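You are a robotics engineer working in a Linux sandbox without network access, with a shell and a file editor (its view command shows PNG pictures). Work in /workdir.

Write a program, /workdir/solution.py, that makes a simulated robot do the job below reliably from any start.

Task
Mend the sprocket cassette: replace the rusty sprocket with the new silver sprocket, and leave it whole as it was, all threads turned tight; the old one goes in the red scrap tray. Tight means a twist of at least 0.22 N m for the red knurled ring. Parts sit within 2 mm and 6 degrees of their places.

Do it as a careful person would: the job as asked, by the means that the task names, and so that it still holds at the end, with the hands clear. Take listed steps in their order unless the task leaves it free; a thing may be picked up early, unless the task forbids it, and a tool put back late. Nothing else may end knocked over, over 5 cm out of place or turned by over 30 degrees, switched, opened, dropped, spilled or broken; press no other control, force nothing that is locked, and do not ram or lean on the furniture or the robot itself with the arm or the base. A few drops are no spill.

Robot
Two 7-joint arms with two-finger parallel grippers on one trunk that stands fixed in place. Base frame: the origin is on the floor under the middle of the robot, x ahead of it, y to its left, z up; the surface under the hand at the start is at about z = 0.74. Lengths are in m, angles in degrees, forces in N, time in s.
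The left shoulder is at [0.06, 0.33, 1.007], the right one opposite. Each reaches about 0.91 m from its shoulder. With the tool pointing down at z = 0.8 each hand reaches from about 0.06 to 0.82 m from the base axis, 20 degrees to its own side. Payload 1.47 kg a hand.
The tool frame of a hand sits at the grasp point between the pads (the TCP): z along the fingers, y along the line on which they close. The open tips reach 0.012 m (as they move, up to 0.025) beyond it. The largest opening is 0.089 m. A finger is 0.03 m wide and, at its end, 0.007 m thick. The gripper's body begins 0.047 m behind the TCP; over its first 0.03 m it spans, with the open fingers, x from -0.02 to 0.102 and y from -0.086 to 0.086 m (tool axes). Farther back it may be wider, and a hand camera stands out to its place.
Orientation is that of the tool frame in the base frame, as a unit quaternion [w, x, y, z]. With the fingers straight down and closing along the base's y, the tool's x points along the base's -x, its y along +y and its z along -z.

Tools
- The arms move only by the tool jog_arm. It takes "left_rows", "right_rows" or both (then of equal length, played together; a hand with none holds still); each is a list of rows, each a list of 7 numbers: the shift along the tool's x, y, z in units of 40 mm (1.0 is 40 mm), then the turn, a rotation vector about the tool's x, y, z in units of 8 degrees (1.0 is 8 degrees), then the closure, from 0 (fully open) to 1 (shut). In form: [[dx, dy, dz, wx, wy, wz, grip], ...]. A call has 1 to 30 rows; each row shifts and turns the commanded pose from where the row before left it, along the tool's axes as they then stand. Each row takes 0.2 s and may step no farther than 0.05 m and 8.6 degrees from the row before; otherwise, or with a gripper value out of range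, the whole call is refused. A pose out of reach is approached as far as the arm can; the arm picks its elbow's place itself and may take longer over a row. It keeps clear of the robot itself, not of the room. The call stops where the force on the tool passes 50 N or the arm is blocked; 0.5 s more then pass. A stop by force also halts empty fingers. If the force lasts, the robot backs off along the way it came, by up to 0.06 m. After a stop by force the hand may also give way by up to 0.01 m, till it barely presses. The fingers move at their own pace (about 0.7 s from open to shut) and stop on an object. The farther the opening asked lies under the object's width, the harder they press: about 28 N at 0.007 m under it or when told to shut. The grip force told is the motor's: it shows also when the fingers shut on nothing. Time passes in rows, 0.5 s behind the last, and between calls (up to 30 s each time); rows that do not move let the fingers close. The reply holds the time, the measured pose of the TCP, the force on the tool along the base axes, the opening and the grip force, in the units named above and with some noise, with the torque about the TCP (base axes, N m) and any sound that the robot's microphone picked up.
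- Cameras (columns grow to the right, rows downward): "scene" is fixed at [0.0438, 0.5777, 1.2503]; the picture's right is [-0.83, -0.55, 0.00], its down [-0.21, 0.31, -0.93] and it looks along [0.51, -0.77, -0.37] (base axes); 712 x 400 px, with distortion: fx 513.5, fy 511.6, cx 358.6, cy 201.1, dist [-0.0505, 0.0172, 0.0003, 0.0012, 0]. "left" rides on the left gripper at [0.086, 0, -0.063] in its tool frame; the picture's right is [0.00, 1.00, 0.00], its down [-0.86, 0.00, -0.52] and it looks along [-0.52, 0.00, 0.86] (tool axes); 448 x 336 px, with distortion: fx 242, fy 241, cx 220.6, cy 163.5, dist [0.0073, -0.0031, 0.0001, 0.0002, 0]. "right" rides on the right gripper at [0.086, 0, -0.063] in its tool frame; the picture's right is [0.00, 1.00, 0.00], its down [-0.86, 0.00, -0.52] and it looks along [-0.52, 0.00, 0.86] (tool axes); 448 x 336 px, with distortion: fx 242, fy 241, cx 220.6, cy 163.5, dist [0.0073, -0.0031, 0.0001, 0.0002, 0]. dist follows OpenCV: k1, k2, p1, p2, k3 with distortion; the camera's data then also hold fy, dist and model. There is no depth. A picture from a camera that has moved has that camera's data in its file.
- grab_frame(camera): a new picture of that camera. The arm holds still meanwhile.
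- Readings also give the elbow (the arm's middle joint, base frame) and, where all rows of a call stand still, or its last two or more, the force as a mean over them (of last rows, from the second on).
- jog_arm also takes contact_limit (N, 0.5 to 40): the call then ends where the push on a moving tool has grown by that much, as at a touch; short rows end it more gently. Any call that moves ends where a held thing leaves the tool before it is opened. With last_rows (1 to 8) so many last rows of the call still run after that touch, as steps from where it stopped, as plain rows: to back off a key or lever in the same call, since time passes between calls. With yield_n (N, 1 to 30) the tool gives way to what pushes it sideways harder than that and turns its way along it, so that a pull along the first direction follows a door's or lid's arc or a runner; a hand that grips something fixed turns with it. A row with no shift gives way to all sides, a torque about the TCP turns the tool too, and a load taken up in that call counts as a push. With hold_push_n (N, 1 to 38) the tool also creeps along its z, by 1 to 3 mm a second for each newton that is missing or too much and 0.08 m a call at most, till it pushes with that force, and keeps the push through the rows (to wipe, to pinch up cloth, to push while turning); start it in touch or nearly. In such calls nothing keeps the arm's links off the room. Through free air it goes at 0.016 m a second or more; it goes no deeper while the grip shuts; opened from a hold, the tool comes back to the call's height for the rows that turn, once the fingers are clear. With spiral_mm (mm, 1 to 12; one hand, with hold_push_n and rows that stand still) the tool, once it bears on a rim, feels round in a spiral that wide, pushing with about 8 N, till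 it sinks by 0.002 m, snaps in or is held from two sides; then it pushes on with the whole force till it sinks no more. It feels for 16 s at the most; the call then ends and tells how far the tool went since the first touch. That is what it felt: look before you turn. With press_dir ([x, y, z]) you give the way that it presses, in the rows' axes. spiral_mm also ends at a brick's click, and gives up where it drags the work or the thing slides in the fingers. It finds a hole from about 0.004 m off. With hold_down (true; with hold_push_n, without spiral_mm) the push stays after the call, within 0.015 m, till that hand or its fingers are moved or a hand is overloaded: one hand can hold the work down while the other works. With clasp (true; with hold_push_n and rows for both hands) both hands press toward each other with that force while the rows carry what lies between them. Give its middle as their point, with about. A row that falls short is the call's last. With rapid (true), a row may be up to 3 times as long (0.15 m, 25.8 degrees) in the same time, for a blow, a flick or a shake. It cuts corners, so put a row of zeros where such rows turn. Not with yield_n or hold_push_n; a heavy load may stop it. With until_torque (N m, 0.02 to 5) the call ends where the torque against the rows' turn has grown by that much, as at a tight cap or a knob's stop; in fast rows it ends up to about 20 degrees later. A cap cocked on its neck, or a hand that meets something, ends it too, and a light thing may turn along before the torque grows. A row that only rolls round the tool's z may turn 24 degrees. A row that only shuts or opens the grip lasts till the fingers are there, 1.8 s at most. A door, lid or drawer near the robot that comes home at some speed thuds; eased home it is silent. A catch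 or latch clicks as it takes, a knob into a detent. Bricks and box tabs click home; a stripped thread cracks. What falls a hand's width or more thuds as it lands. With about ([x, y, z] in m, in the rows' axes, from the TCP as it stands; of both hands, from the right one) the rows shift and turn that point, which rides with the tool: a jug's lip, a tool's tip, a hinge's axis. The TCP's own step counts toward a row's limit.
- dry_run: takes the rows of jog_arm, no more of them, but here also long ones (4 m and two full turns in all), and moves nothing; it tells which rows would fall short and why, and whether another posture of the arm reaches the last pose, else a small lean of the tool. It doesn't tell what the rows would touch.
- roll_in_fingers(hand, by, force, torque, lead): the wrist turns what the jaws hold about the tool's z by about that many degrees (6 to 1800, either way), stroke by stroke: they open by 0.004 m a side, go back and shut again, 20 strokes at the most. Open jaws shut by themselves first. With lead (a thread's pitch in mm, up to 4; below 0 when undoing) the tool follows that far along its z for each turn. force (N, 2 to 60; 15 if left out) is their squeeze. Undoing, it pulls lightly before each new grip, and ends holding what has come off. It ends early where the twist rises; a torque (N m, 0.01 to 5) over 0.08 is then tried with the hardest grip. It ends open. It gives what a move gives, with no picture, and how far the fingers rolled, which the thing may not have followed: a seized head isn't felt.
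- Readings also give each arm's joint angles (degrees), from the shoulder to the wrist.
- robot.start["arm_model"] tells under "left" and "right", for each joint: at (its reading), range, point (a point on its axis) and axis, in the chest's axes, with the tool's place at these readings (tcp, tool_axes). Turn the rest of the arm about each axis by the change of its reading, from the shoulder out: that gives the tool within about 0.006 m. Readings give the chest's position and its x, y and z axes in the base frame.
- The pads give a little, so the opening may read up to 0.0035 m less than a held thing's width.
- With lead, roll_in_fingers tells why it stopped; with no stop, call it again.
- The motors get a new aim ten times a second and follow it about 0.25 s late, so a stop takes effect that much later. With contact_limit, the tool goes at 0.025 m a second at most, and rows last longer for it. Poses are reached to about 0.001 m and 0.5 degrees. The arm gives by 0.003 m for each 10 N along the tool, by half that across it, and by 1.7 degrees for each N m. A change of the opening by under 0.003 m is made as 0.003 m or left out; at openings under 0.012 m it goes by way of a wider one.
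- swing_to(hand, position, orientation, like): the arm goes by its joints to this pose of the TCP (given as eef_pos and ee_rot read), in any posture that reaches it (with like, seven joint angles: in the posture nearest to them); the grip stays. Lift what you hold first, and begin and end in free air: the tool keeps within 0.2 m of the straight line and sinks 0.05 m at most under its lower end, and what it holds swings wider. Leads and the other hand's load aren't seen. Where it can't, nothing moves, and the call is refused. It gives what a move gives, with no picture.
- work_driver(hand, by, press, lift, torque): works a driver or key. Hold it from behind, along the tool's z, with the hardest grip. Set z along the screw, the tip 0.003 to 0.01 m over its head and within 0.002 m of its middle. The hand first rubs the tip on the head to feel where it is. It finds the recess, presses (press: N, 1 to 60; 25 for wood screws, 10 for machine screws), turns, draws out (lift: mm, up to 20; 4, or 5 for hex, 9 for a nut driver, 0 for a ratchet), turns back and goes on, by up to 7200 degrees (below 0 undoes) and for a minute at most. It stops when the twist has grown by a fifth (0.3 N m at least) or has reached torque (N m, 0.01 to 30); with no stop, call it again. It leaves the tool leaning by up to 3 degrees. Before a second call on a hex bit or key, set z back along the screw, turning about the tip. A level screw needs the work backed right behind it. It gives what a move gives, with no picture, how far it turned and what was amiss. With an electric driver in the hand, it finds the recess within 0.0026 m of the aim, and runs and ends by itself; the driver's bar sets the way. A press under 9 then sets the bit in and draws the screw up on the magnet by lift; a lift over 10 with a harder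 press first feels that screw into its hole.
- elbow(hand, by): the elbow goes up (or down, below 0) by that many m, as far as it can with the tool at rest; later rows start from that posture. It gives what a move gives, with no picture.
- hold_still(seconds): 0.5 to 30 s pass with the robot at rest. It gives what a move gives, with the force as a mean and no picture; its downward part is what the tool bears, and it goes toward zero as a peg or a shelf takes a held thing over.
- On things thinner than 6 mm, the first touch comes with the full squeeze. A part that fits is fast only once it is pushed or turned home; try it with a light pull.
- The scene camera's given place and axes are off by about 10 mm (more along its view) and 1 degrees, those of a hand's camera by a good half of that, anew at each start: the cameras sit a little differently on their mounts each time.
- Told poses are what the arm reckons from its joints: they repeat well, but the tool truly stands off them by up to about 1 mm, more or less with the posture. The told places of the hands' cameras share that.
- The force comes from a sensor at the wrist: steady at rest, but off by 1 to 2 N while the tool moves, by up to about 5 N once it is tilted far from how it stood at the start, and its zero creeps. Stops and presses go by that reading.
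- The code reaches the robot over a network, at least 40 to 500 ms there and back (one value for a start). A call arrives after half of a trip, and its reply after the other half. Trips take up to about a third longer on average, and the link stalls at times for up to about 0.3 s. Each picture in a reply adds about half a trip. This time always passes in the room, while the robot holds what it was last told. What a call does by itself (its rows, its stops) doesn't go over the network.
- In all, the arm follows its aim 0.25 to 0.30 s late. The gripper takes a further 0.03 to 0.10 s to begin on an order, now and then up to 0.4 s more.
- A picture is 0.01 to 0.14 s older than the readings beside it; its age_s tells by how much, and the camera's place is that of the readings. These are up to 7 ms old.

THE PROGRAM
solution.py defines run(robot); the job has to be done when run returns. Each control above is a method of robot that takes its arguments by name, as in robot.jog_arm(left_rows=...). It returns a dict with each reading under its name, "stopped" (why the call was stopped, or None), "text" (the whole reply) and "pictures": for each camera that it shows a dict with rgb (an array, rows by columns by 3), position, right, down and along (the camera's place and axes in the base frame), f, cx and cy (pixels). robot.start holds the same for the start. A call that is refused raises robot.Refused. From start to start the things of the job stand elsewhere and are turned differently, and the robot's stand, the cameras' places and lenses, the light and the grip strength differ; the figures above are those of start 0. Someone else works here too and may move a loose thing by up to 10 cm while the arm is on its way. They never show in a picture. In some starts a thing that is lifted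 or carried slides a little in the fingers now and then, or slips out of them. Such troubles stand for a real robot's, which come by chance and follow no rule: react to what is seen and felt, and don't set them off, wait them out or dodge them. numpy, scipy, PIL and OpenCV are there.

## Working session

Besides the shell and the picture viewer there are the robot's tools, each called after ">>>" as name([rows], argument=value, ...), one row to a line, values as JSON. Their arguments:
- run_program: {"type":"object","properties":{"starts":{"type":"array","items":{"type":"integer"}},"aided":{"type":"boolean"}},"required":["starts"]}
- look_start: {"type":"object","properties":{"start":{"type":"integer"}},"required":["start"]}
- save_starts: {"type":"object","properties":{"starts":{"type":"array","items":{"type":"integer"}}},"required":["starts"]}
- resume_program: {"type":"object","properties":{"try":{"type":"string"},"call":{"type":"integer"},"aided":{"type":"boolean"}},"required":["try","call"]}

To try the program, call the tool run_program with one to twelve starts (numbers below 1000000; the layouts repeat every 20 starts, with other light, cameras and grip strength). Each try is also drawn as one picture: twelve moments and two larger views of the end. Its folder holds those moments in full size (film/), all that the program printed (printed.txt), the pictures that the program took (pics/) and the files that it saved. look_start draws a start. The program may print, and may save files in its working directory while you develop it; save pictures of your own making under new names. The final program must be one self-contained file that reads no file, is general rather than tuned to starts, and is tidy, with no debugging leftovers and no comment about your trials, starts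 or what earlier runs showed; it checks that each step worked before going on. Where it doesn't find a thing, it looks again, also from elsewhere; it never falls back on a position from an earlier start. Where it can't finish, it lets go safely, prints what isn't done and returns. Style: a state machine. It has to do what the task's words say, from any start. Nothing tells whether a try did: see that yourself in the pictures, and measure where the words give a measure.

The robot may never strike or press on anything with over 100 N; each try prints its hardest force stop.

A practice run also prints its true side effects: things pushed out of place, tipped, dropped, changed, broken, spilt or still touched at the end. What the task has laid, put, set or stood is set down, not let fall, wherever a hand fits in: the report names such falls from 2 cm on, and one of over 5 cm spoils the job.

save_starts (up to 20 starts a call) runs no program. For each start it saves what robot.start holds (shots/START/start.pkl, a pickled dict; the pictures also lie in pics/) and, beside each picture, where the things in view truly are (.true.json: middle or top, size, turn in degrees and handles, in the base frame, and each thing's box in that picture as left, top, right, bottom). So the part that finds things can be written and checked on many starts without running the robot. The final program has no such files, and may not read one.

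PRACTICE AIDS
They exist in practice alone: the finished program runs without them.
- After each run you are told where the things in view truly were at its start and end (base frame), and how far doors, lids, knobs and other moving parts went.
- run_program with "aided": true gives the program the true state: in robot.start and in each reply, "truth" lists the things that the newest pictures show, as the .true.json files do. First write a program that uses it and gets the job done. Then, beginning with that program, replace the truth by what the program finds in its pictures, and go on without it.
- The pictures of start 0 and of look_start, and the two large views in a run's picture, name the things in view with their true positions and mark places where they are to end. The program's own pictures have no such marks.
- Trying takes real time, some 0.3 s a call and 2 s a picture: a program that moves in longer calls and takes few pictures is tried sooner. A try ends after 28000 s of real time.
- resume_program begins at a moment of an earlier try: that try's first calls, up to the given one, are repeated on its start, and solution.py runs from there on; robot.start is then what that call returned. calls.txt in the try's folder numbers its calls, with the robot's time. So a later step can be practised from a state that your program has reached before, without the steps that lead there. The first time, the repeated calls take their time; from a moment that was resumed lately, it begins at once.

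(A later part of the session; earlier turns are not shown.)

```bash
cd /workdir; cat dev/p5_job.py dev/dbg.py dev/build.py dev/off.py
```

```text
# ---------------------------------------------------------------- the job

# Small errors to allow for in turn when a part catches on the hub: mm along x and y of the tool, degrees.
NUDGES = ((0, 0, 0), (0, 0, 0), (0, 0, 2.8), (0, 0, -2.8), (0.9, 0, 0), (-0.9, 0, 0), (0, 0.9, 0), (0, -0.9, 0))


class Repair:
    """A state machine: each state does one step, checks it and returns the next state."""

    def __init__(self, robot):
        self.robot = robot
        self.arms = [Arm(robot, "left"), Arm(robot, "right")]
        self.main = self.arm = None     # the arm that works at the hub; the arm now at work
        self.ring = Ring()
        self.black = Sprocket("black sprocket", "grey", 12, 0.026, -0.008)
        self.gold = Sprocket("gold sprocket", "gold", 13, 0.028, -0.013)
        self.rusty = Sprocket("rusty sprocket", "brown", 14, 0.030, -0.018, WORN_TOOTH)
        self.silver = Sprocket("silver sprocket", "grey", 14, 0.030, -0.018)
        self.largest = Sprocket("largest sprocket", "grey", 24, 0.0502, -0.0373)
        self.stack = [self.rusty, self.gold, self.black, self.ring]
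        self.goal = [self.silver, self.gold, self.black, self.ring]
        self.part = None                # the part that the present step is about
        self.hub, self.top = None, TABLE_Z - TABLE
        self.clues = []                 # (teeth, turn) of the sprockets as they sat on the hub
        self.tray = None                # its middle and the way of its long side
        self.floor, self.bare = None, None
        self.scrapped = self.threaded = self.tight = False
        self.setbacks = Counter()

    def run(self):
        state = self.find_cassette
        while state:
            log("STATE", state.__name__, self.part.name if self.part else "")  #DBG
            try:
                state = state()
            except (Trouble, self.robot.Refused) as trouble:
                print(f"{state.__name__}: {trouble}")
                self.setbacks[state.__name__, self.part] += 1
                if self.setbacks[state.__name__, self.part] > 5 or sum(self.setbacks.values()) > 25:
                    state = self.give_up
                else:
                    state = self.find_fallen if isinstance(trouble, Lost) else self.choose

    def choose(self):
        """Decide from what is where on the next step."""
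        if self.hub is None:
            return self.find_cassette
        if self.main.mount is None:
            return self.measure_cassette
        if self.tray is None:
            return self.survey
        wanted = self.goal[len(self.stack)] if self.scrapped and len(self.stack) < len(self.goal) else None
        if self.arm.load:
            self.part = self.arm.load
            if self.part is self.rusty and self.reaches(self.arm, self.tray[0]):
                return self.scrap
            return self.fit if self.part is wanted and self.arm is self.main else self.lay_down
        if self.rusty in self.stack:
            self.part = self.stack[-1]
            return self.unscrew if self.part is self.ring else self.pull
        if wanted or not self.scrapped:
            self.part = wanted or self.rusty
            return self.fetch
        self.part = self.ring
        return self.screw_down if not self.threaded else self.tighten if not self.tight else self.finish

    # ------------------------------------------------------------ getting about

    @property
    def table(self):
        return self.top + TABLE

    @property
    def high(self):
        return self.top + OVER_AXLE

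    def reaches(self, arm, place):
        return arm.ceiling(place) > self.table + 0.13

    def other(self, arm):
        return self.arms[arm is self.arms[0]]

    def use(self, arm):
        """Let this arm work, with the other out of the way."""
        if arm is not self.arm:
            self.stow(self.other(arm))
            self.arm = arm
        return arm

    def stow(self, arm):
        arm.rise(self.high)
        arm.move(np.array([0.30, 0.40 * arm.sign, 1.12]), 40 * arm.sign)

    def travel(self, place, yaw):
        """Go up over the axle's height, across, and down."""
        arm = self.arm
        if apart(arm.place, place) > 0.02 or abs(arm.yaw - yaw) > 10:
            arm.rise(self.high)
            arm.move(at(place, max(place[2], self.high)), yaw, stride=0.03)
        if abs(arm.place[2] - place[2]) > 0.003 or apart(arm.place, place) > 0.003 or abs(arm.yaw - yaw) > 2:
            arm.move(place, yaw, stride=0.03)

    def in_range(self, place, yaw):
        return float(np.clip(yaw, *self.arm.yaw_range(place)))

    def clearance(self, place, yaw):
        """The room between the cassette and the hand that works down at the table."""
        x, y, _ = tool_axes(yaw).T @ at(self.hub - place[:2], 0.0)
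        wrist = math.hypot(x, y) - 0.05
        fingers = math.hypot(max(abs(x) - 0.025, 0), max(abs(y) - 0.088, 0))
        camera = math.hypot(max(-x, x - 0.125, 0), max(abs(y) - 0.035, 0))
        return min(wrist, fingers, camera) - self.largest.radius

    def best_yaw(self, place, dislike=lambda yaw: 0):
        """A yaw for work at the table: clear of the cassette, with the camera on the robot's side."""
        low, high = self.arm.yaw_range(place)

        def cost(yaw):
            return (1000 * max(0, 0.035 - self.clearance(place, yaw)) + 0.03 * abs(wrap(yaw))
                    + max(0, abs(wrap(yaw)) - 95) + 0.01 * abs(yaw - self.arm.yaw) + dislike(yaw))

        return min(np.arange(low - 10, high + 10, 2.0), key=cost)

    def lookouts(self, first=None):
        """Views of the table from high up, each from another place."""
        places = [] if first is None else [(min(first[0] - 0.06, self.hub[0] - 0.1), first[1])]
        places += [(self.hub[0] - back, self.hub[1] + aside) for back in (0.15, 0.27) for aside in (0, 0.17, -0.17)]
        for x, y in places:
            place = self.arm.nearest((max(x, 0.28), y, self.table + 0.28))
            self.travel(place, self.in_range(place, 0.0))
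            yield self.arm.look(past_load=True)

    # ------------------------------------------------------------ finding things

    def find_cassette(self):
        """Look for the red ring over a toothed cone, then make sure of it from above."""
        grid, views = Grid((0.55, 0.0), 0.45, 0.0015), []
        for arm in self.arms:
            if self.setbacks:
                self.use(arm).move(np.array([0.3 + 0.03 * len(views) + 0.04 * sum(self.setbacks.values()) % 0.2,
                                             0.1 * arm.sign, self.table + 0.34]), 20 * arm.sign)
            views.append(arm.look() if self.setbacks else arm.view(self.robot.start["pictures"][arm.side]))
        score = 0
        for view in views:
            red = cv2.dilate(np.maximum(self.ring.match(view, grid, self.top)[0], 0), np.ones((7, 7)))
            teeth = self.largest.match(view, grid, self.top + self.largest.seat)[0]
            score = score + cv2.dilate(red * (teeth + 0.1), np.ones((11, 11)))
        for _ in range(3):
            guess = grid.place(peak(score))
            score[grid.distance(guess) < 0.05] = 0
            arm = self.use(min(self.arms, key=lambda a: apart(a.shoulder, guess)))
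            place = arm.nearest(at(guess - [0.03, 0], self.table + 0.31))
            arm.move(place, self.in_range(place, 0.0))
            view = arm.look()
            ring = self.ring.find(view, guess, 0.04, [self.top], z_spread=8.0)
            cone = ring and self.largest.find(view, ring.place, 0.015, [ring.place[2] + self.largest.seat], z_spread=8.0)
            log("   guess", guess, "ring", ring and (ring.place, ring.quality), "cone", cone and (cone.place, cone.quality))  #DBG
            if cone:
                self.hub, self.main = ring.place[:2], arm
                return self.choose
        raise Trouble("the cassette is not in sight")

    def measure_cassette(self):
        """Look at the cassette from all round, to place both it and the camera, and feel its height."""
        arm, views = self.use(self.main), []
        arm.open()
        low, high = arm.yaw_range(self.hub)
        yaws = np.linspace(low, high, 4)[::arm.sign]
        for back, z, yaw in [(0.05, 0.09, yaws[0])] + [(0, 0.04, yaw) for yaw in yaws] + [(0.05, 0.065, yaws[3])]:
            if abs(yaw - arm.yaw) > 45:
                arm.twist(yaw - arm.yaw)
            arm.move(arm.nearest(at(self.hub - [back, 0], self.top + z)), yaw)
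            views.append(arm.look())

        def stack():
            return [(part, self.top + part.seat) for part in (self.ring, self.largest)]

        _, self.hub, _ = calibrate(views, stack(), self.hub)
        self.travel(at(self.hub, self.high), yaws[3])
        top = arm.touch(self.ring, at(self.hub, self.top), slack=0.008)
        arm.rise(self.high)
        if abs(top - self.top) > 0.0075:
            raise Trouble("the ring is not at the height at which it was seen")
        self.top = top
        arm.mount, self.hub, yaws = calibrate(views, stack(), self.hub)
        self.clues.append((self.largest.teeth, yaws[1]))
        log("   hub", self.hub * 1000, "top", self.top * 1000, "phase", yaws[1])  #DBG
        return self.choose

    def survey(self):
        """Before anything is taken apart: find the tray, the new sprocket and room to lay things down."""
        self.arm.open()
        tray = None
        for view in self.lookouts():
            self.map_table(view)
            found = find_tray(view, self.hub, self.table)
            if found and (found[2] or not tray):
                tray = found[:2]
            self.silver.seen = self.silver.seen or self.find_loose(self.silver, view, self.hub, 0.4)
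            if tray and self.silver.seen and len(self.free_spots([self.main])) >= 3:
                self.tray = tray
                log("   tray", tray, "silver", self.silver.seen.place)  #DBG
                return self.choose
        raise Trouble("the scrap tray, the silver sprocket or room on the table is not in sight")

    def find_loose(self, part, view, around, within):
        heights = [self.table + part.height, self.top + BOARD + part.height, self.top + PEG_TOP]
        if part.seen:
            heights.sort(key=lambda z: abs(z - part.seen.place[2]))
        elif part is self.silver:
            heights.reverse()
        for z in heights:
            seen = part.find(view, around, within, [z])
            if seen and seen.quality > 0.5:
                return seen
        return None

    def map_table(self, view):
        if self.bare is None:
            self.floor = Grid(self.hub - [0.1, 0], 0.4, 0.004)
            self.bare = np.zeros(self.floor.x.shape, bool)
        bare, _, self.arm.wood = bare_table(view, self.floor, self.table, self.arm.wood)
        self.bare |= bare

    def free_spots(self, arms):
        """Places on bare table, in front of the hub and as near to it as the hand has room for."""
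        floor = self.floor
        room = cv2.distanceTransform(self.bare.astype(np.uint8), cv2.DIST_L2, 5) * floor.cell
        usable = (room > 0.05) & (floor.distance(self.hub) > 0.15) & (floor.x > 0.27) & (floor.x < self.hub[0])
        for arm in arms:
            usable &= floor.distance(arm.shoulder) < 0.67
        for part in self.goal + [self.rusty]:
            if part.seen:
                usable &= floor.distance(part.seen.place) > 0.09
        cost, spots = floor.distance(self.hub) + 4 * np.maximum(0.07 - room, 0), []
        while usable.any() and len(spots) < 3:
            spots.append(floor.place(peak(np.where(usable, -cost, -np.inf))))
            usable &= floor.distance(spots[-1]) > 0.09
        return spots

    def hub_yaw(self):
        """The turn of the splines: of those that the largest sprocket allows, the one that fits the rest."""
        teeth, yaw = self.clues[0]
        return max(yaw + np.arange(teeth) * 360 / teeth,
                   key=lambda turn: sum(math.cos(math.radians(n * (turn - seen))) for n, seen in self.clues))

    # ------------------------------------------------------------ the ring

    def regrip_ring(self, yaw):
        """Let go of the ring, turn the wrist back and grip it again, just over the black sprocket."""
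        arm, ring = self.main, self.ring
        arm.open(ring.width + 0.011)
        if abs(yaw - arm.yaw) > 20:
            arm.twist(yaw - arm.yaw)
        arm.move(at(self.hub, self.top - 0.005 + fingertips(ring.width)), yaw, stride=0.004)
        arm.grip(ring, Sighting(at(self.hub, self.top), np.eye(3)))

    def feel_top(self, part, expected, slack=0.004):
        """How far the top of the stack stands over the seat of this part."""
        arm = self.use(self.main)
        arm.open(max(arm.opening, part.width + 0.012) if arm.load else arm.opening)
        if apart(arm.place, self.hub) > 0.003:
            self.travel(at(self.hub, self.high), self.in_range(self.hub, arm.yaw))
        return arm.touch(part, at(self.hub, self.top + part.seat + expected), slack=slack) - self.top - part.seat

    def unscrew(self):
        arm, ring = self.main, self.ring
        risen = self.feel_top(ring, RING_FREE / 2, slack=0.006)
        arm.move(at(arm.place, arm.place[2] + 0.002))
        for stroke in range(12):
            self.regrip_ring(arm.yaw_range(self.hub)[0])
            if stroke == 0:
                arm.twist(45, stride=5)
            angle = arm.yaw_range(self.hub)[1] - arm.yaw
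            arm.twist(angle, PITCH * angle / 360)
            risen += PITCH * 2 * WRIST_ROLL / 360
            if risen > RING_FREE - 0.001:
                arm.grasp = Sighting(at(self.hub, self.top + RING_FREE), np.eye(3)).within(arm.place, arm.axes)
                if not arm.feel(-0.012, limit=6.0):
                    self.stack.remove(ring)
                    arm.rise(self.high + 0.005)
                    arm.inspect_load()
                    return self.choose
        arm.open(ring.width + 0.012)
        raise Trouble("the ring does not come off")

    def screw_down(self):
        """Turn the ring on till it meets the sprockets."""
        arm, ring = self.main, self.ring
        for _ in range(12):
            self.regrip_ring(arm.yaw_range(self.hub)[1])
            angle = arm.yaw_range(self.hub)[0] - arm.yaw
            if arm.twist(angle, PITCH * angle / 360, until_torque=0.15):
                if self.feel_top(ring, 0.002) < 0.0008:
                    self.threaded = True
                    return self.choose
                arm.move(at(arm.place, arm.place[2] + 0.002))
        arm.open(ring.width + 0.012)
        raise Trouble("the ring does not run down its thread")

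    def tighten(self):
        arm, ring = self.main, self.ring
        arm.move(at(arm.place, arm.place[2] + 0.002))
        for _ in range(2):
            self.regrip_ring(sum(arm.yaw_range(self.hub)) / 2 + 40)
            for _ in range(18):
                arm.twist(-2.5)
                twists = []
                for _ in range(4):
                    arm.read(self.robot.hold_still(seconds=0.5))
< truncated lines 312-319 >
...----------------------------------------------- the sprockets

    def pull(self):
        """Draw the top part off the hub."""
        arm, part = self.use(self.main), self.part
        yaw = self.in_range(self.hub, 0.0) + 25 * arm.sign
        self.travel(at(self.hub, self.high), yaw)
        over = self.feel_top(part, 0.0)
        if abs(over) > 0.002:
            raise Trouble(f"the {part.name} is not on top of the stack")
        arm.take(part, Sighting(at(self.hub, self.top + part.seat + over), turn_z(self.hub_yaw())))
        if arm.feel(part.seat - HUB_RIM - 0.008, limit=15.0):
            arm.open(part.width + 0.012)
            raise Trouble(f"the {part.name} sticks on the hub")
        self.stack.remove(part)
        arm.rise(self.high)
        if arm.inspect_load() and part.home_yaw is None:
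            part.home_yaw = arm.held().yaw
            self.clues += [(part.teeth, part.home_yaw), (SPLINES, part.home_yaw)]
            log("   hub yaw", self.hub_yaw())  #DBG
        return self.choose

    def seat_yaw(self, part):
        """The turn that fits the splines and is nearest to how the part sat before."""
        yaw = self.hub_yaw()
        return yaw if part.home_yaw is None else part.home_yaw + wrap(yaw - part.home_yaw, 360 / SPLINES)

    def fitting_pose(self, z, nudge=(0, 0, 0)):
        """The hand's place, yaw and lean that put the held part over the hub, with its top at z."""
        arm, part = self.main, self.main.load
        held, (low, high) = arm.held(), arm.yaw_range(self.hub)
        if part is self.ring:
            turn = self.in_range(self.hub, arm.yaw) - arm.yaw
        else:
            whole = wrap(self.seat_yaw(part) + nudge[2] - held.yaw)
            turns = [whole + k * 360 / SPLINES for k in sorted(range(-12, 13), key=lambda k: (k % SPLINES != 0, abs(k)))]
            turn = next(t for t in turns if low - 20 <= arm.yaw + t <= high + 20)
        axes = turn_z(held.yaw + turn) @ arm.grasp.axes.T
        yaw, lean = yaw_and_lean(axes, arm.yaw + turn)
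        if np.linalg.norm(lean) < 2.5:
            lean = UPRIGHT
        offset = arm.grasp.place - np.array([nudge[0], nudge[1], 0]) / 1000
        return at(self.hub, z) - tool_axes(yaw, lean) @ offset, yaw, lean

    def fit(self):
        """Lower the held part onto the hub, let go, and feel that it lies where it should."""
        arm, part = self.main, self.part
        rest = RING_FREE if part is self.ring else 0.0
        for nudge in NUDGES:
            self.travel(at(self.hub, self.high + 0.003), self.fitting_pose(self.high)[1])
            if not arm.inspect_load():
                raise Trouble(f"the {part.name} cannot be made out in the fingers")
            place, yaw, lean = self.fitting_pose(self.top + HUB_RIM + part.height + 0.005, nudge)
            arm.move(at(place, arm.place[2]), yaw, lean)
            arm.settle(place, yaw, lean)
            log("   aim error", (arm.place - place) * 1000, arm.yaw - yaw)  #DBG
            arm.feel(arm.held().place[2] - (self.top + part.seat + rest) + 0.004)
            over = arm.held().place[2] - (self.top + part.seat + rest)
            log("   lowered", part.name, nudge, "over", over * 1000, arm.force, arm.torque)  #DBG
            if over < 0.0013:
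                break
            arm.feel(-0.006, limit=15.0)
            arm.rise(self.high + 0.003)
        else:
            raise Trouble(f"the {part.name} does not go onto the hub")
        self.stack.append(part)
        over = self.feel_top(part, rest) - rest
        if abs(over) > 0.0012:
            arm.take(part, Sighting(at(self.hub, self.top + part.seat + rest + over), turn_z(self.hub_yaw())))
            self.stack.remove(part)
            arm.feel(-0.02, limit=15.0)
            raise Trouble(f"the {part.name} does not lie on its seat")
        arm.move(at(arm.place, arm.place[2] + 0.002))
        return self.choose

    # ------------------------------------------------------------ at the table

    def search(self, part):
        last = None if part.seen is None else part.seen.place
        for view in self.lookouts(last):
            seen = self.find_loose(part, view, self.hub, 0.45)
            if seen:
                part.seen = seen
                return
        raise Trouble(f"the {part.name} is not in sight")

    def fetch(self):
        """Pick a loose part up."""
        part = self.part
        self.arm.open()
        if part.seen is None:
            self.search(part)
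        place = part.seen.place
        arm = self.main if part is not self.rusty or self.reaches(self.main, self.tray[0]) else self.other(self.main)
        arm = self.use(arm if self.reaches(arm, place) else self.other(arm))
        if not self.reaches(arm, place):
            raise Trouble(f"the {part.name} lies out of reach")
        arm.open()
        if arm.mount is None:
            self.measure_camera(part)

        def dislike(yaw):
            if arm is not self.main or part in (self.ring, self.rusty) or not part.oriented:
                return 0
            low, high = arm.yaw_range(self.hub)
            yaw += wrap(self.seat_yaw(part) - part.seen.yaw)
            return 8 * all(not low - 10 < yaw + whole < high + 10 for whole in (-360, 0, 360))

        yaw = self.best_yaw(place, dislike)
        self.travel(place + [0, 0, 0.07], yaw)
        view = arm.look()
        seen = self.find_loose(part, view, place, 0.015)
        if seen is None:
            self.search(part)
            return self.choose
        part.seen = seen = part.orient(view, seen, part.seen.yaw if part.oriented else None)
        log("   seen", part.name, seen.place * 1000, seen.yaw, seen.tilt, seen.quality)  #DBG
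        if not part.oriented:
            part.oriented = True
            if dislike(yaw):
                return self.choose
        top = arm.touch(part, seen.place)
        if abs(top - seen.place[2]) > 0.003:
            arm.rise(top + 0.07)
            raise Trouble(f"the {part.name} is not where it was seen")
        arm.take(part, Sighting(at(seen.place, top), turn_z(seen.yaw)))
        part.seen = None
        arm.feel(-0.012, limit=15.0)
        arm.rise(top + 0.06)
        arm.inspect_load()
        return self.choose

    def measure_camera(self, part):
        """Calibrate the helping arm's camera on a loose part."""
        arm, views, place = self.arm, [], part.seen.place
        low, high = arm.yaw_range(place)
        yaws = np.linspace(max(low, -100), min(high, 100), 3)
        for back, z, yaw in [(0, 0.13, yaw) for yaw in yaws] + [(0.06, 0.17, yaws[2]), (0.05, 0.15, yaws[0])]:
            arm.rise(self.high) if not views else None
            arm.move(arm.nearest(place + [-back, 0, z + (0.05 if not views else 0)]), yaw)
            views.append(arm.look())
        arm.mount, axis, _ = calibrate(views, [(part, place[2])], place)
        part.seen.place = at(axis, place[2])

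    def put(self, floor):
        """Set the held part down on a surface at that height and draw the hand back."""
        arm, part = self.arm, self.arm.load
        above = arm.place[2]
        arm.move(arm.place - [0, 0, arm.held().place[2] - part.height - floor - 0.018], stride=0.02)
        arm.feel(0.026)
        seen = arm.held()
        log("   put", part.name, "over floor", (seen.place[2] - part.height - floor) * 1000, arm.force)  #DBG
        if abs(seen.place[2] - part.height - floor) > 0.006:
            arm.rise(above)
            raise Trouble(f"the {part.name} does not come down where it should")
        arm.open(part.width + 0.009)
        part.seen, part.oriented = Sighting(at(seen.place, floor + part.height), turn_z(seen.yaw)), True
        arm.move(part.seen.place + [0, 0, 0.07], stride=0.01)
        view = arm.look()
        seen = part.find(view, part.seen.place, 0.015, [part.seen.place[2]], part.seen)
        log("   lies", seen and (seen.place * 1000, seen.yaw, seen.tilt, seen.quality), "expected", part.seen.place * 1000, part.seen.yaw)  #DBG
        return view, seen

    def lay_down(self):
        """Lay the held part on bare table, where the arm that needs it next can reach it."""
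        arm, part = self.arm, self.part
        arms = self.arms if part is self.rusty or arm is not self.main else [arm]
        if not self.free_spots(arms):
            self.bare[:] = False
            for view in self.lookouts():
                self.map_table(view)
                if self.free_spots(arms):
                    break
            else:
                raise Trouble("there is no room on the table")
        spot = self.free_spots(arms)[0]
        self.travel(at(spot, self.table + 0.125), self.best_yaw(spot))
        patch = Grid(spot, 0.045, 0.003)
        bare, seen, _ = bare_table(arm.look(past_load=True), patch, self.table, arm.wood)
        log("   spot", spot, "seen", seen.mean(), "not bare", (seen & ~bare).mean())  #DBG
        if (seen & ~bare & (patch.distance(spot) < 0.045)).mean() > 0.03:
            self.bare[:] = False
            raise Trouble("something lies on the chosen spot")
        self.put(self.table)
        return self.choose

    def scrap(self):
        """Set the rusty sprocket down in the middle of the tray."""
        arm = self.arm
        for height in (0.2, 0.13):
            middle, way = self.tray
            yaw = self.best_yaw(middle, lambda yaw: 6 * math.cos(math.radians(yaw - way)) ** 2)
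            self.travel(at(middle, self.table + height), yaw)
            found = find_tray(arm.look(past_load=True), middle, self.table)
            log("   tray", found)  #DBG
            if found is None:
                found = next(filter(None, (find_tray(v, self.hub, self.table) for v in self.lookouts())), None)
            if found is None:
                raise Trouble("the scrap tray is not in sight")
            if found[2] or apart(found[0], middle) > 0.025 or height > 0.15:
                self.tray = found[:2]
            if apart(self.tray[0], middle) > 0.02 or height > 0.15 and not found[2]:
                raise Trouble("the scrap tray is not where it was")
        arm.move(at(self.tray[0] + arm.place[:2] - arm.held().place[:2], arm.place[2]))
        view, seen = self.put(self.table + TRAY_FLOOR)
        if seen:
            round_it, visible = view.sample(view.project(circle(0.038) + at(seen.place, self.table + TRAY_FLOOR))[None])
            self.scrapped = (redness(round_it)[visible] > 0.4).mean() > 0.8
        if not self.scrapped:
            raise Trouble("the rusty sprocket is not seen in the tray")
        return self.choose

    def find_fallen(self):
        arm = self.arm
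        part = arm.load
        arm.open()
        part.seen, part.oriented = None, False
        arm.look()  #DBG
        self.robot.grab_frame(camera="scene")  #DBG
        return self.choose

    # ------------------------------------------------------------ the end

    def finish(self):
        self.stow(self.main)
        print("The cassette is mended and the rusty sprocket lies in the scrap tray.")
        return None

    def give_up(self):
        print("Not done.")
        return None


def run(robot):
    Repair(robot).run()

TRUTH = {}
CLOCK = [0.0]
def _fmt(x):
    if isinstance(x, (float, np.floating)): return f"{x:.4f}".rstrip("0") if abs(x) < 1 else f"{x:.2f}"
    if isinstance(x, (list, tuple, np.ndarray)): return "[" + " ".join(_fmt(y) for y in x) + "]"
    return str(x)
def _write(*a):
    with open("log.txt", "a") as f: f.write(f"{CLOCK[0]:6.1f} " + " ".join(_fmt(x) for x in a) + "\n")
def log(*a): _write(*a)
def log_call(arm, reply, n, limits):
    CLOCK[0] = reply["time_s"]
    skip = ('left_eef','left_ee_','right_eef','right_ee_','chest','left_elbow','right_elbow','time_s','left_ft','right_ft','left_torque','right_torque','left_finger','right_finger','left_joint a','right_joint a','left_mean','right_mean')
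    t = [l for l in reply['text'].split('\n') if not l.startswith(skip) and 'joints allow' not in l and 'changed by as much' not in l]
    _write("      .", arm.side[0], n, arm.place * 1000, arm.yaw, arm.lean.round(1), "roll", round(arm.roll), "F", arm.force, "T", arm.torque, "gap", arm.gap * 1000, arm.squeeze, "STOP" if reply["stopped"] else "", " | ".join(t)[:300])
PICS = [0]
def log_truth(reply):
    PICS[0] += 1
    out = []
    for x in reply.get("truth") or []:
        old = TRUTH.get(x["name"]); TRUTH[x["name"]] = x
        if "centre" in x and (old is None or any(old.get(k) != x.get(k) for k in ("centre", "yaw", "tilt"))):
            out.append(f"{x['name']} {x['centre']} y{x.get('yaw')} t{x.get('tilt')}")
    _write("      PIC", PICS[0], "; ".join(out))
_print = print
def print(*a):
    _write("PRINT", *a); _print(f"{CLOCK[0]:.0f}s", *a)
import sys
parts=['head','p1_vision','p2_outline','p2b_parts','p3_find','p4_arm','p5_job']
src=''.join(open(f'/workdir/dev/{p}.py').read().rstrip('\n')+'\n\n' for p in parts).rstrip()+'\n'
import re
src=re.sub(r'\n{4,}','\n\n\n',src)
if 'final' in sys.argv: src=''.join(l for l in src.splitlines(True) if '#DBG' not in l)
else: src+=open('/workdir/dev/dbg.py').read()
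for a in sys.argv[1:]:
    if a.endswith('.py'): src+='\n'+open(a).read()
compile(src,'solution.py','exec'); open('/workdir/solution.py','w').write(src); print(len(src.splitlines()),'lines')
import json,glob,pickle,sys,os
def loadpic(path):
    d=json.load(open(path[:-4]+'.json')); d['rgb']=cv2.imread(path)[:,:,::-1].copy(); return d
def runpics(d):
    info=json.load(open(d+'/info.json')); h=info['hand']
    return h,info['truth'],[loadpic(f) for f in sorted(glob.glob(d+f'/pics/*_{h}.png'))[1:]]
def save(ims,cols=None,name='/tmp/a.png'):
    ims=[np.clip(i if i.ndim==3 else np.dstack([i]*3),0,255).astype(np.uint8) for i in ims]; cols=cols or len(ims)
    H=max(i.shape[0] for i in ims);W=max(i.shape[1] for i in ims)
    ims=[cv2.copyMakeBorder(i,0,H-i.shape[0],0,W-i.shape[1],0) for i in ims]
    while len(ims)%cols: ims.append(np.zeros_like(ims[0]))
    cv2.imwrite(name,np.vstack([np.hstack(ims[i:i+cols]) for i in range(0,len(ims),cols)])[:,:,::-1])
np.set_printoptions(suppress=True,linewidth=200)
TOOTH=((0,0),(0.115,0),(0.145,0.0007),(0.235,0.0035),(0.315,0.00465),(0.4,0.0052),(0.5,0.0055))
def draw(v,o,s,box=70,k=4,reach=1.5):
    c=v.project(s.place); x0,y0=int(c[0]-box),int(c[1]-box)
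    M=np.array([[k,0,-k*x0],[0,k,-k*y0]],float); im=cv2.warpAffine(v.rgb*(0.6+0.4*v.clear[...,None]).astype(np.float32),M,(2*box*k,2*box*k),flags=cv2.INTER_CUBIC).clip(0,255).astype(np.uint8)
    e=Edges(v,o,s.place,s.axes,reach)
    for p in v.project(o.rim@s.axes.T+s.place): cv2.circle(im,(int((p[0]-x0)*k),int((p[1]-y0)*k)),1,(0,255,0),-1)
    for p,w in zip(e.pixels,e.weight): cv2.circle(im,(int((p[0]-x0)*k),int((p[1]-y0)*k)),1,(255,int(255*(1-w)),int(255*w)),-1)
    return im
def toolpose(p):
    A=np.array([p['right'],p['down'],p['along']]); N=np.array([[0,1,0],[-0.8554,0,-0.5180],[-0.5180,0,0.8554]])
    R=A.T@N; return np.array(p['position'])-R@[0.086,0,-0.063],R
```

```bash
cd /workdir; sed -n 300,325p dev/p5_job.py; grep -v '  \. [lr] ' runs/012_start11/log.txt | grep -v ' PIC ' | cut -c1-260
```

```text
        raise Trouble("the ring does not run down its thread")

    def tighten(self):
        arm, ring = self.main, self.ring
        arm.move(at(arm.place, arm.place[2] + 0.002))
        for _ in range(2):
            self.regrip_ring(sum(arm.yaw_range(self.hub)) / 2 + 40)
            for _ in range(18):
                arm.twist(-2.5)
                twists = []
                for _ in range(4):
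                    arm.read(self.robot.hold_still(seconds=0.5))
                    twists.append(arm.torque[2])
                arm.look()  #DBG
                log("   twist", arm.yaw, twists, np.mean(twists), arm.gap * 1000, arm.squeeze, arm.force, TRUTH.get("red knurled ring", {}).get("yaw"))  #DBG
        arm.open(ring.width + 0.012)
        self.tight = True
        return self.choose

    # ------------------------------------------------------------ the sprockets

    def pull(self):
        """Draw the top part off the hub."""
        arm, part = self.use(self.main), self.part
        yaw = self.in_range(self.hub, 0.0) + 25 * arm.sign
        self.travel(at(self.hub, self.high), yaw)
   0.0 STATE find_cassette 
   5.9    guess [0.6865 -0.018] ring [[0.6813 -0.026 0.8984] 0.7667] cone [[0.6795 -0.026 0.8598] 0.8027]
   5.9 STATE choose 
   5.9 STATE measure_cassette 
  18.9    calibrated [-0.7994 -0.4571 0.2392 3.56 2.29 1.87 -1.42 6.24 5.06 0.086] [[0.616 0.6062 0.5693 0.6962 0.7214 0.5988] [0.5973 0.6493 0.5147 0.5718 0.5695 0.5347]]
  25.9    touch red ring found-expected 0.1456
  27.0    calibrated [-0.8025 -0.4585 0.2365 3.56 2.37 1.74 0.0005 0.0004 5.17 0.2063] [[0.5929 0.6071 0.569 0.6877 0.7196 0.5949] [0.5902 0.6575 0.5164 0.5761 0.5739 0.5371]]
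  27.0    hub [679.92 -19.73] top 894.75 phase 0.2636
  27.0 STATE choose 
  27.0 STATE survey 
  37.2    tray [[0.5637 -0.1196] 94.57] silver [0.5167 0.0916 0.7714]
  37.2 STATE choose 
  37.2 STATE unscrew red ring
  45.3    touch red ring found-expected -3.12
 141.3    in hand red ring offset [-0.2916 0.1888 13.75] moved [0.0031 0.4397 -0.0937] tilt [-0.1887 0.6319] q 0.9494 at [0.68 -0.0201 0.9325]
 141.3 STATE choose red ring
 141.3 STATE lay_down red ring
 145.3    spot [0.4839 0.0043] seen 0.9126 not bare 0.0083
 150.6    put red ring over floor -0.4952 [-0.1 -0.1 0.1]
 153.9    lies [[484.18 5.32 751.32] 28.64 0.3036 0.9249] expected [483.82 5.28 752.55] 29.22
 153.9 STATE choose red ring
 153.9 STATE pull black sprocket
 162.3    touch black sprocket found-expected -0.1649
 169.8    notch black sprocket 0.3138 0.1069 yaw -89.70 expected 0.2626
 169.8    in hand black sprocket offset [-0.5911 0.3393 18.47] moved [0.3901 0.1825 -0.0522] tilt [0.6456 0.0671] q 0.8833 at [0.68 -0.02 0.9229]
 169.8    hub yaw 30.26
 169.8 STATE choose black sprocket
 169.8 STATE lay_down black sprocket
 174.0    spot [0.6759 -0.2477] seen 0.8293 not bare 0.
 179.1    put black sprocket over floor -0.3182 [0. -0.1 0.]
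 182.3    lies [[677.35 -246.92 745.55] -76.33 0.1817 0.9285] expected [677.73 -247.02 745.15] -76.28
 182.3 STATE choose black sprocket
 182.3 STATE pull gold sprocket
 191.1    touch gold sprocket found-expected 0.0359
 200.1    notch gold sprocket 0.2861 -0.2605 yaw -89.70 expected 30.26
 200.1    in hand gold sprocket offset [1.12 0.2244 16.65] moved [-0.0512 0.9809 0.8668] tilt [-0.088 0.0253] q 0.8371 at [0.6792 -0.0181 0.9252]
 200.1    hub yaw 270.26
 200.1 STATE choose gold sprocket
 200.1 STATE lay_down gold sprocket
 205.0    spot [0.5639 -0.2917] seen 0.7773 not bare 0.
 210.0    put gold sprocket over floor 0.8032 [-0.1 0. 0.1]
 213.9    lies [[563.71 -291.25 745.68] -75.22 0.2224 0.9798] expected [563.27 -290.89 745.15] -75.07
 213.9 STATE choose gold sprocket
 213.9 STATE pull rusty sprocket
 223.1    touch rusty sprocket found-expected 0.3359
 231.9    notch rusty sprocket 0.3374 -0.9551 yaw -11.23 expected -89.63
 231.9    in hand rusty sprocket offset [0.0449 0.0738 17.40] moved [-0.0084 -0.2212 -0.3852] tilt [0.0744 0.2651] q 0.8959 at [0.6797 -0.0201 0.9236]
 231.9    hub yaw 270.26
 231.9 STATE choose rusty sprocket
 231.9 STATE scrap rusty sprocket
 240.3    tray [[0.5633 -0.1192] 95.04 True]
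 243.3    tray [[0.5632 -0.1189] 95.19 True]
 249.3    put rusty sprocket over floor -0.3479 [-0.3 0. -0.3]
 252.5    lies [[563.78 -119.64 748.80] 1.01 0.9357 0.6492] expected [563.71 -118.74 749.15] 78.04
 252.5 STATE choose rusty sprocket
 252.5 STATE fetch silver sprocket
 259.7    notch silver sprocket 0.4127 -0.0875 yaw -126.44 expected None
 259.7    seen silver sprocket [517.51 92.22 769.71] -126.44 0.0932 0.9858
 264.4    touch silver sprocket found-expected -0.6328
 272.4    notch silver sprocket 0.3608 0.2523 yaw -126.53 expected -126.44
 272.4    in hand silver sprocket offset [-0.0054 0.0467 16.34] moved [-0.24 1.01 0.1842] tilt [0.3409 -0.374] q 0.9261 at [0.5173 0.0926 0.813]
 272.4 STATE choose silver sprocket
 272.4 STATE fit silver sprocket
 276.7    notch silver sprocket 0.3737 0.0251 yaw -89.78 expected -89.95
 276.7    in hand silver sprocket offset [-0.5178 0.0482 15.47] moved [-0.0005 0.5099 0.8709] tilt [0.46 -0.4348] q 0.9429 at [0.68 -0.0196 0.9267]
 279.7    aim error [-0.2693 0.0435 0.7883] -0.0452
 282.9    lowered silver sprocket [0 0 0] over 1.49 [-0.2 -0.3 0.6] [0. -0.05 -0.01]
 285.5    notch silver sprocket 0.3569 0.2709 yaw -89.72 expected -89.78
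 285.5    in hand silver sprocket offset [0.6776 -0.1369 15.99] moved [0.1885 -1.20 -0.5133] tilt [0.5247 0.196] q 0.8879 at [0.6802 -0.021 0.9281]
 294.6    aim error [0.1194 0.0486 0.6683] -0.3023
 297.6    lowered silver sprocket [0 0 0] over 0.8724 [0. 0. 0.1] [0. -0.01 -0.01]
 303.8    touch silver sprocket found-expected 0.1794
 304.9 STATE choose silver sprocket
 304.9 STATE fetch gold sprocket
 311.9    notch gold sprocket 0.3921 -0.23 yaw -75.24 expected -75.07
 311.9    seen gold sprocket [563.57 -291.69 745.91] -75.24 0.1394 0.9766
 316.5    touch gold sprocket found-expected -0.7811
 324.6    notch gold sprocket 0.3378 -0.1102 yaw -75.25 expected -75.24
 324.6    in hand gold sprocket offset [-0.6089 -0.0065 17.57] moved [0.5595 0.4052 0.3004] tilt [-0.1593 0.6873] q 0.918 at [0.5641 -0.2911 0.7866]
 324.6 STATE choose gold sprocket
 324.6 STATE fit gold sprocket
 329.4    notch gold sprocket 0.2819 0.0655 yaw -89.79 expected -89.95
 329.4    in hand gold sprocket offset [0.0562 0.142 16.69] moved [-0.5254 -0.44 0.8777] tilt [-0.5889 0.1654] q 0.8019 at [0.6797 -0.0198 0.9266]
 339.7    aim error [0.1339 -0.1323 0.2654] -0.053
 342.4    lowered gold sprocket [0 0 0] over 1.17 [-0.3 0.2 -0.3] [-0.02 -0.02 -0.01]
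 348.6    touch gold sprocket found-expected -0.0641
 349.7 STATE choose gold sprocket
 349.7 STATE fetch black sprocket
 356.6    notch black sprocket 0.2609 0.9354 yaw -76.42 expected -76.28
 356.6    seen black sprocket [677.39 -247.34 745.40] -76.42 0.1615 0.9172
 361.2    touch black sprocket found-expected -0.4166
 369.1    notch black sprocket 0.2778 -0.1811 yaw -76.23 expected -76.42
 369.1    in hand black sprocket offset [0.1442 -0.2331 18.34] moved [0.4255 0.1548 0.1829] tilt [-0.6677 -0.9197] q 0.9349 at [0.6774 -0.2475 0.7865]
 369.1 STATE choose black sprocket
 369.1 STATE fit black sprocket
 373.8    notch black sprocket 0.2339 0.4058 yaw -89.50 expected -89.68
 373.8    in hand black sprocket offset [0.2986 0.1652 17.75] moved [-0.4067 0.1221 0.5963] tilt [-0.1996 -0.6424] q 0.9189 at [0.6801 -0.0192 0.9266]
 379.5    aim error [-0.2332 0.1925 0.0048] 0.1307
 381.8    lowered black sprocket [0 0 0] over 0.5064 [-0.5 0. 0.3] [-0.05 -0.06 0.]
 387.9    touch black sprocket found-expected -0.0641
 389.0 STATE choose black sprocket
 389.0 STATE fetch red ring
 395.4    seen red ring [483.73 5.78 752.14] -1.55 1.41 0.7199
 400.1    touch red ring found-expected 0.3851
 408.3    in hand red ring offset [-1.28 -0.1377 16.23] moved [0.6652 0.8865 -0.3618] tilt [-0.4629 -0.2881] q 1.00 at [0.4841 0.0065 0.797]
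 408.3 STATE choose red ring
 408.3 STATE fit red ring
 412.6    in hand red ring offset [-1.12 -0.3733 15.86] moved [0.1367 -0.2521 0.3681] tilt [-0.4486 -0.8759] q 0.9375 at [0.6801 -0.0185 0.9274]
 422.8    aim error [-0.1915 -0.0354 0.0896] 0.0022
 424.5    lowered red ring [0 0 0] over -0.2131 [0.2 0.2 0.1] [0. -0.04 -0.01]
 430.7    touch red ring found-expected 0.
 431.8 STATE choose red ring
 431.8 STATE screw_down red ring
 523.3    touch red ring found-expected -2.12
 523.3 STATE choose red ring
 523.3 STATE tighten red ring
 528.9    twist -116.50 [-0.14 -0.12 -0.12 -0.12] -0.125 39.60 28.10 [-1.00 -0.2 0.5] 136.00
 534.5    twist -118.92 [-0.04 0.05 -0.08 -0.13] -0.05 39.20 27.90 [0.6 0.4 -0.4] 136.00
 540.0    twist -121.33 [0.17 0.1 0.11 0.12] 0.125 38.70 27.70 [-1.00 0.2 -0.3] 136.00
 545.6    twist -123.54 [0.31 0.31 0.3 0.34] 0.315 39.20 27.70 [-0.3 0.2 -0.2] 136.00
 551.4    twist -126.00 [0.44 0.31 0.43 0.4] 0.395 39.60 27.60 [-0.9 -0.1 0.3] 136.00
 556.9    twist -128.30 [0.27 0.26 0.34 0.22] 0.2725 39.60 28.20 [-0.9 -0.1 0.2] 136.00
 562.7    twist -131.07 [0.22 0.16 0.17 -0.01] 0.135 40.00 28.20 [0.2 -0.3 -0.4] 136.00
 568.4    twist -133.59 [0.26 0.11 0.11 0.11] 0.1475 40.00 27.90 [0. 0.3 -0.3] 136.00
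 573.9    twist -136.10 [0.13 -0.01 0. 0.13] 0.0625 40.00 28.10 [-0.5 0.3 -0.3] 136.00
 579.6    twist -138.67 [0.07 0.02 0.03 0.12] 0.06 39.60 27.90 [-0.8 0.2 0.1] 136.00
 585.9    twist -141.46 [0.05 -0.02 0.01 -0.07] -0.0075 39.60 27.80 [0.4 0.4 -0.4] 136.00
 591.5    twist -144.25 [0.05 -0.12 -0.16 -0.05] -0.07 39.20 27.60 [-0.7 0.3 -0.1] 136.00
 597.1    twist -146.17 [0.15 0.05 0.07 0.19] 0.115 38.70 27.80 [0.2 0.7 -0.3] 136.00
 602.6    twist -148.42 [0.39 0.2 0.28 0.15] 0.255 39.20 27.60 [-0.2 -0.2 -0.4] 136.00
 608.4    twist -151.04 [0.28 0.21 0.18 0.13] 0.2 39.60 27.70 [-0.1 2.60 -0.4] 136.00
 614.0    twist -153.76 [0.29 0.13 0.25 0.13] 0.2 39.60 28.10 [-0.6 -0.3 -0.3] 136.00
 620.4    twist -155.99 [0.34 0.33 0.11 0.04] 0.205 40.00 27.40 [-0.5 -0.5 -0.1] 136.00
 626.2    twist -158.57 [0.37 0.29 0.1 0.1] 0.215 40.00 28.20 [-0.8 -0.4 -0.4] 136.00
 636.5    twist -118.25 [-0.17 -0.08 -0.2 -0.13] -0.145 39.20 27.90 [-0.7 0.1 0.3] 136.00
 642.1    twist -120.57 [0.11 -0.02 0.13 0.15] 0.0925 38.70 27.80 [-1.20 -0.1 0.5] 136.00
 647.7    twist -122.87 [0.43 0.18 0.24 0.29] 0.285 39.20 28.20 [-1.40 0. 0.3] 136.00
 653.3    twist -125.08 [0.47 0.49 0.4 0.23] 0.3975 39.60 27.60 [-0.5 -0.7 0.] 136.00
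 659.0    twist -127.90 [0.46 0.38 0.21 0.19] 0.31 39.60 27.80 [0.3 0.6 -0.4] 136.00
 664.6    twist -130.46 [0.24 0.36 0.3 0.15] 0.2625 40.00 27.90 [-0.6 -0.2 0.] 136.00
 670.1    twist -132.97 [0.2 0.15 0.03 0.24] 0.155 40.00 27.50 [-0.6 0.5 -0.3] 136.00
 675.7    twist -135.48 [0.15 0.26 0.04 0.19] 0.16 40.00 27.50 [-0.7 0.3 -0.6] 136.00
 682.1    twist -138.06 [0.18 0.02 -0.03 0.09] 0.065 40.00 27.50 [-1.50 -0.3 -0.2] 136.00
 687.7    twist -140.48 [0.15 -0.03 -0.06 0.05] 0.0275 39.60 28.10 [-0.9 -0.1 -0.3] 136.00
 693.3    twist -143.28 [0.08 0.03 -0.18 -0.06] -0.0325 39.60 27.80 [-0.7 0.2 -0.2] 136.00
 698.9    twist -145.70 [0.08 0.06 0.1 0.08] 0.08 39.20 28.20 [0. 0.7 -0.2] 136.00
 704.5    twist -147.95 [0.2 0.21 0.13 0.28] 0.205 39.20 27.80 [-0.8 0.2 -0.4] 136.00
 710.1    twist -150.34 [0.26 0.24 0.36 0.37] 0.3075 39.20 28.00 [2.40 0.5 -0.4] 136.00
 716.4    twist -152.93 [0.31 0.23 0.16 0.13] 0.2075 39.60 27.80 [0.1 -0.9 2.20] 135.00
 722.1    twist -155.29 [0.42 0.41 0.31 0.3] 0.36 39.60 27.50 [0. 0. 2.20] 135.00
 727.7    twist -157.99 [0.39 0.22 0.29 0.22] 0.28 40.00 27.70 [-1.30 -0.2 -0.5] 135.00
 733.4    twist -160.55 [0.26 0.3 0.09 -0.03] 0.155 40.00 27.70 [-0.4 -0.7 -0.4] 135.00
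 739.1 STATE choose red ring
 739.1 STATE finish red ring
 744.2 PRINT The cassette is mended and the rusty sprocket lies in the scrap tray.
```

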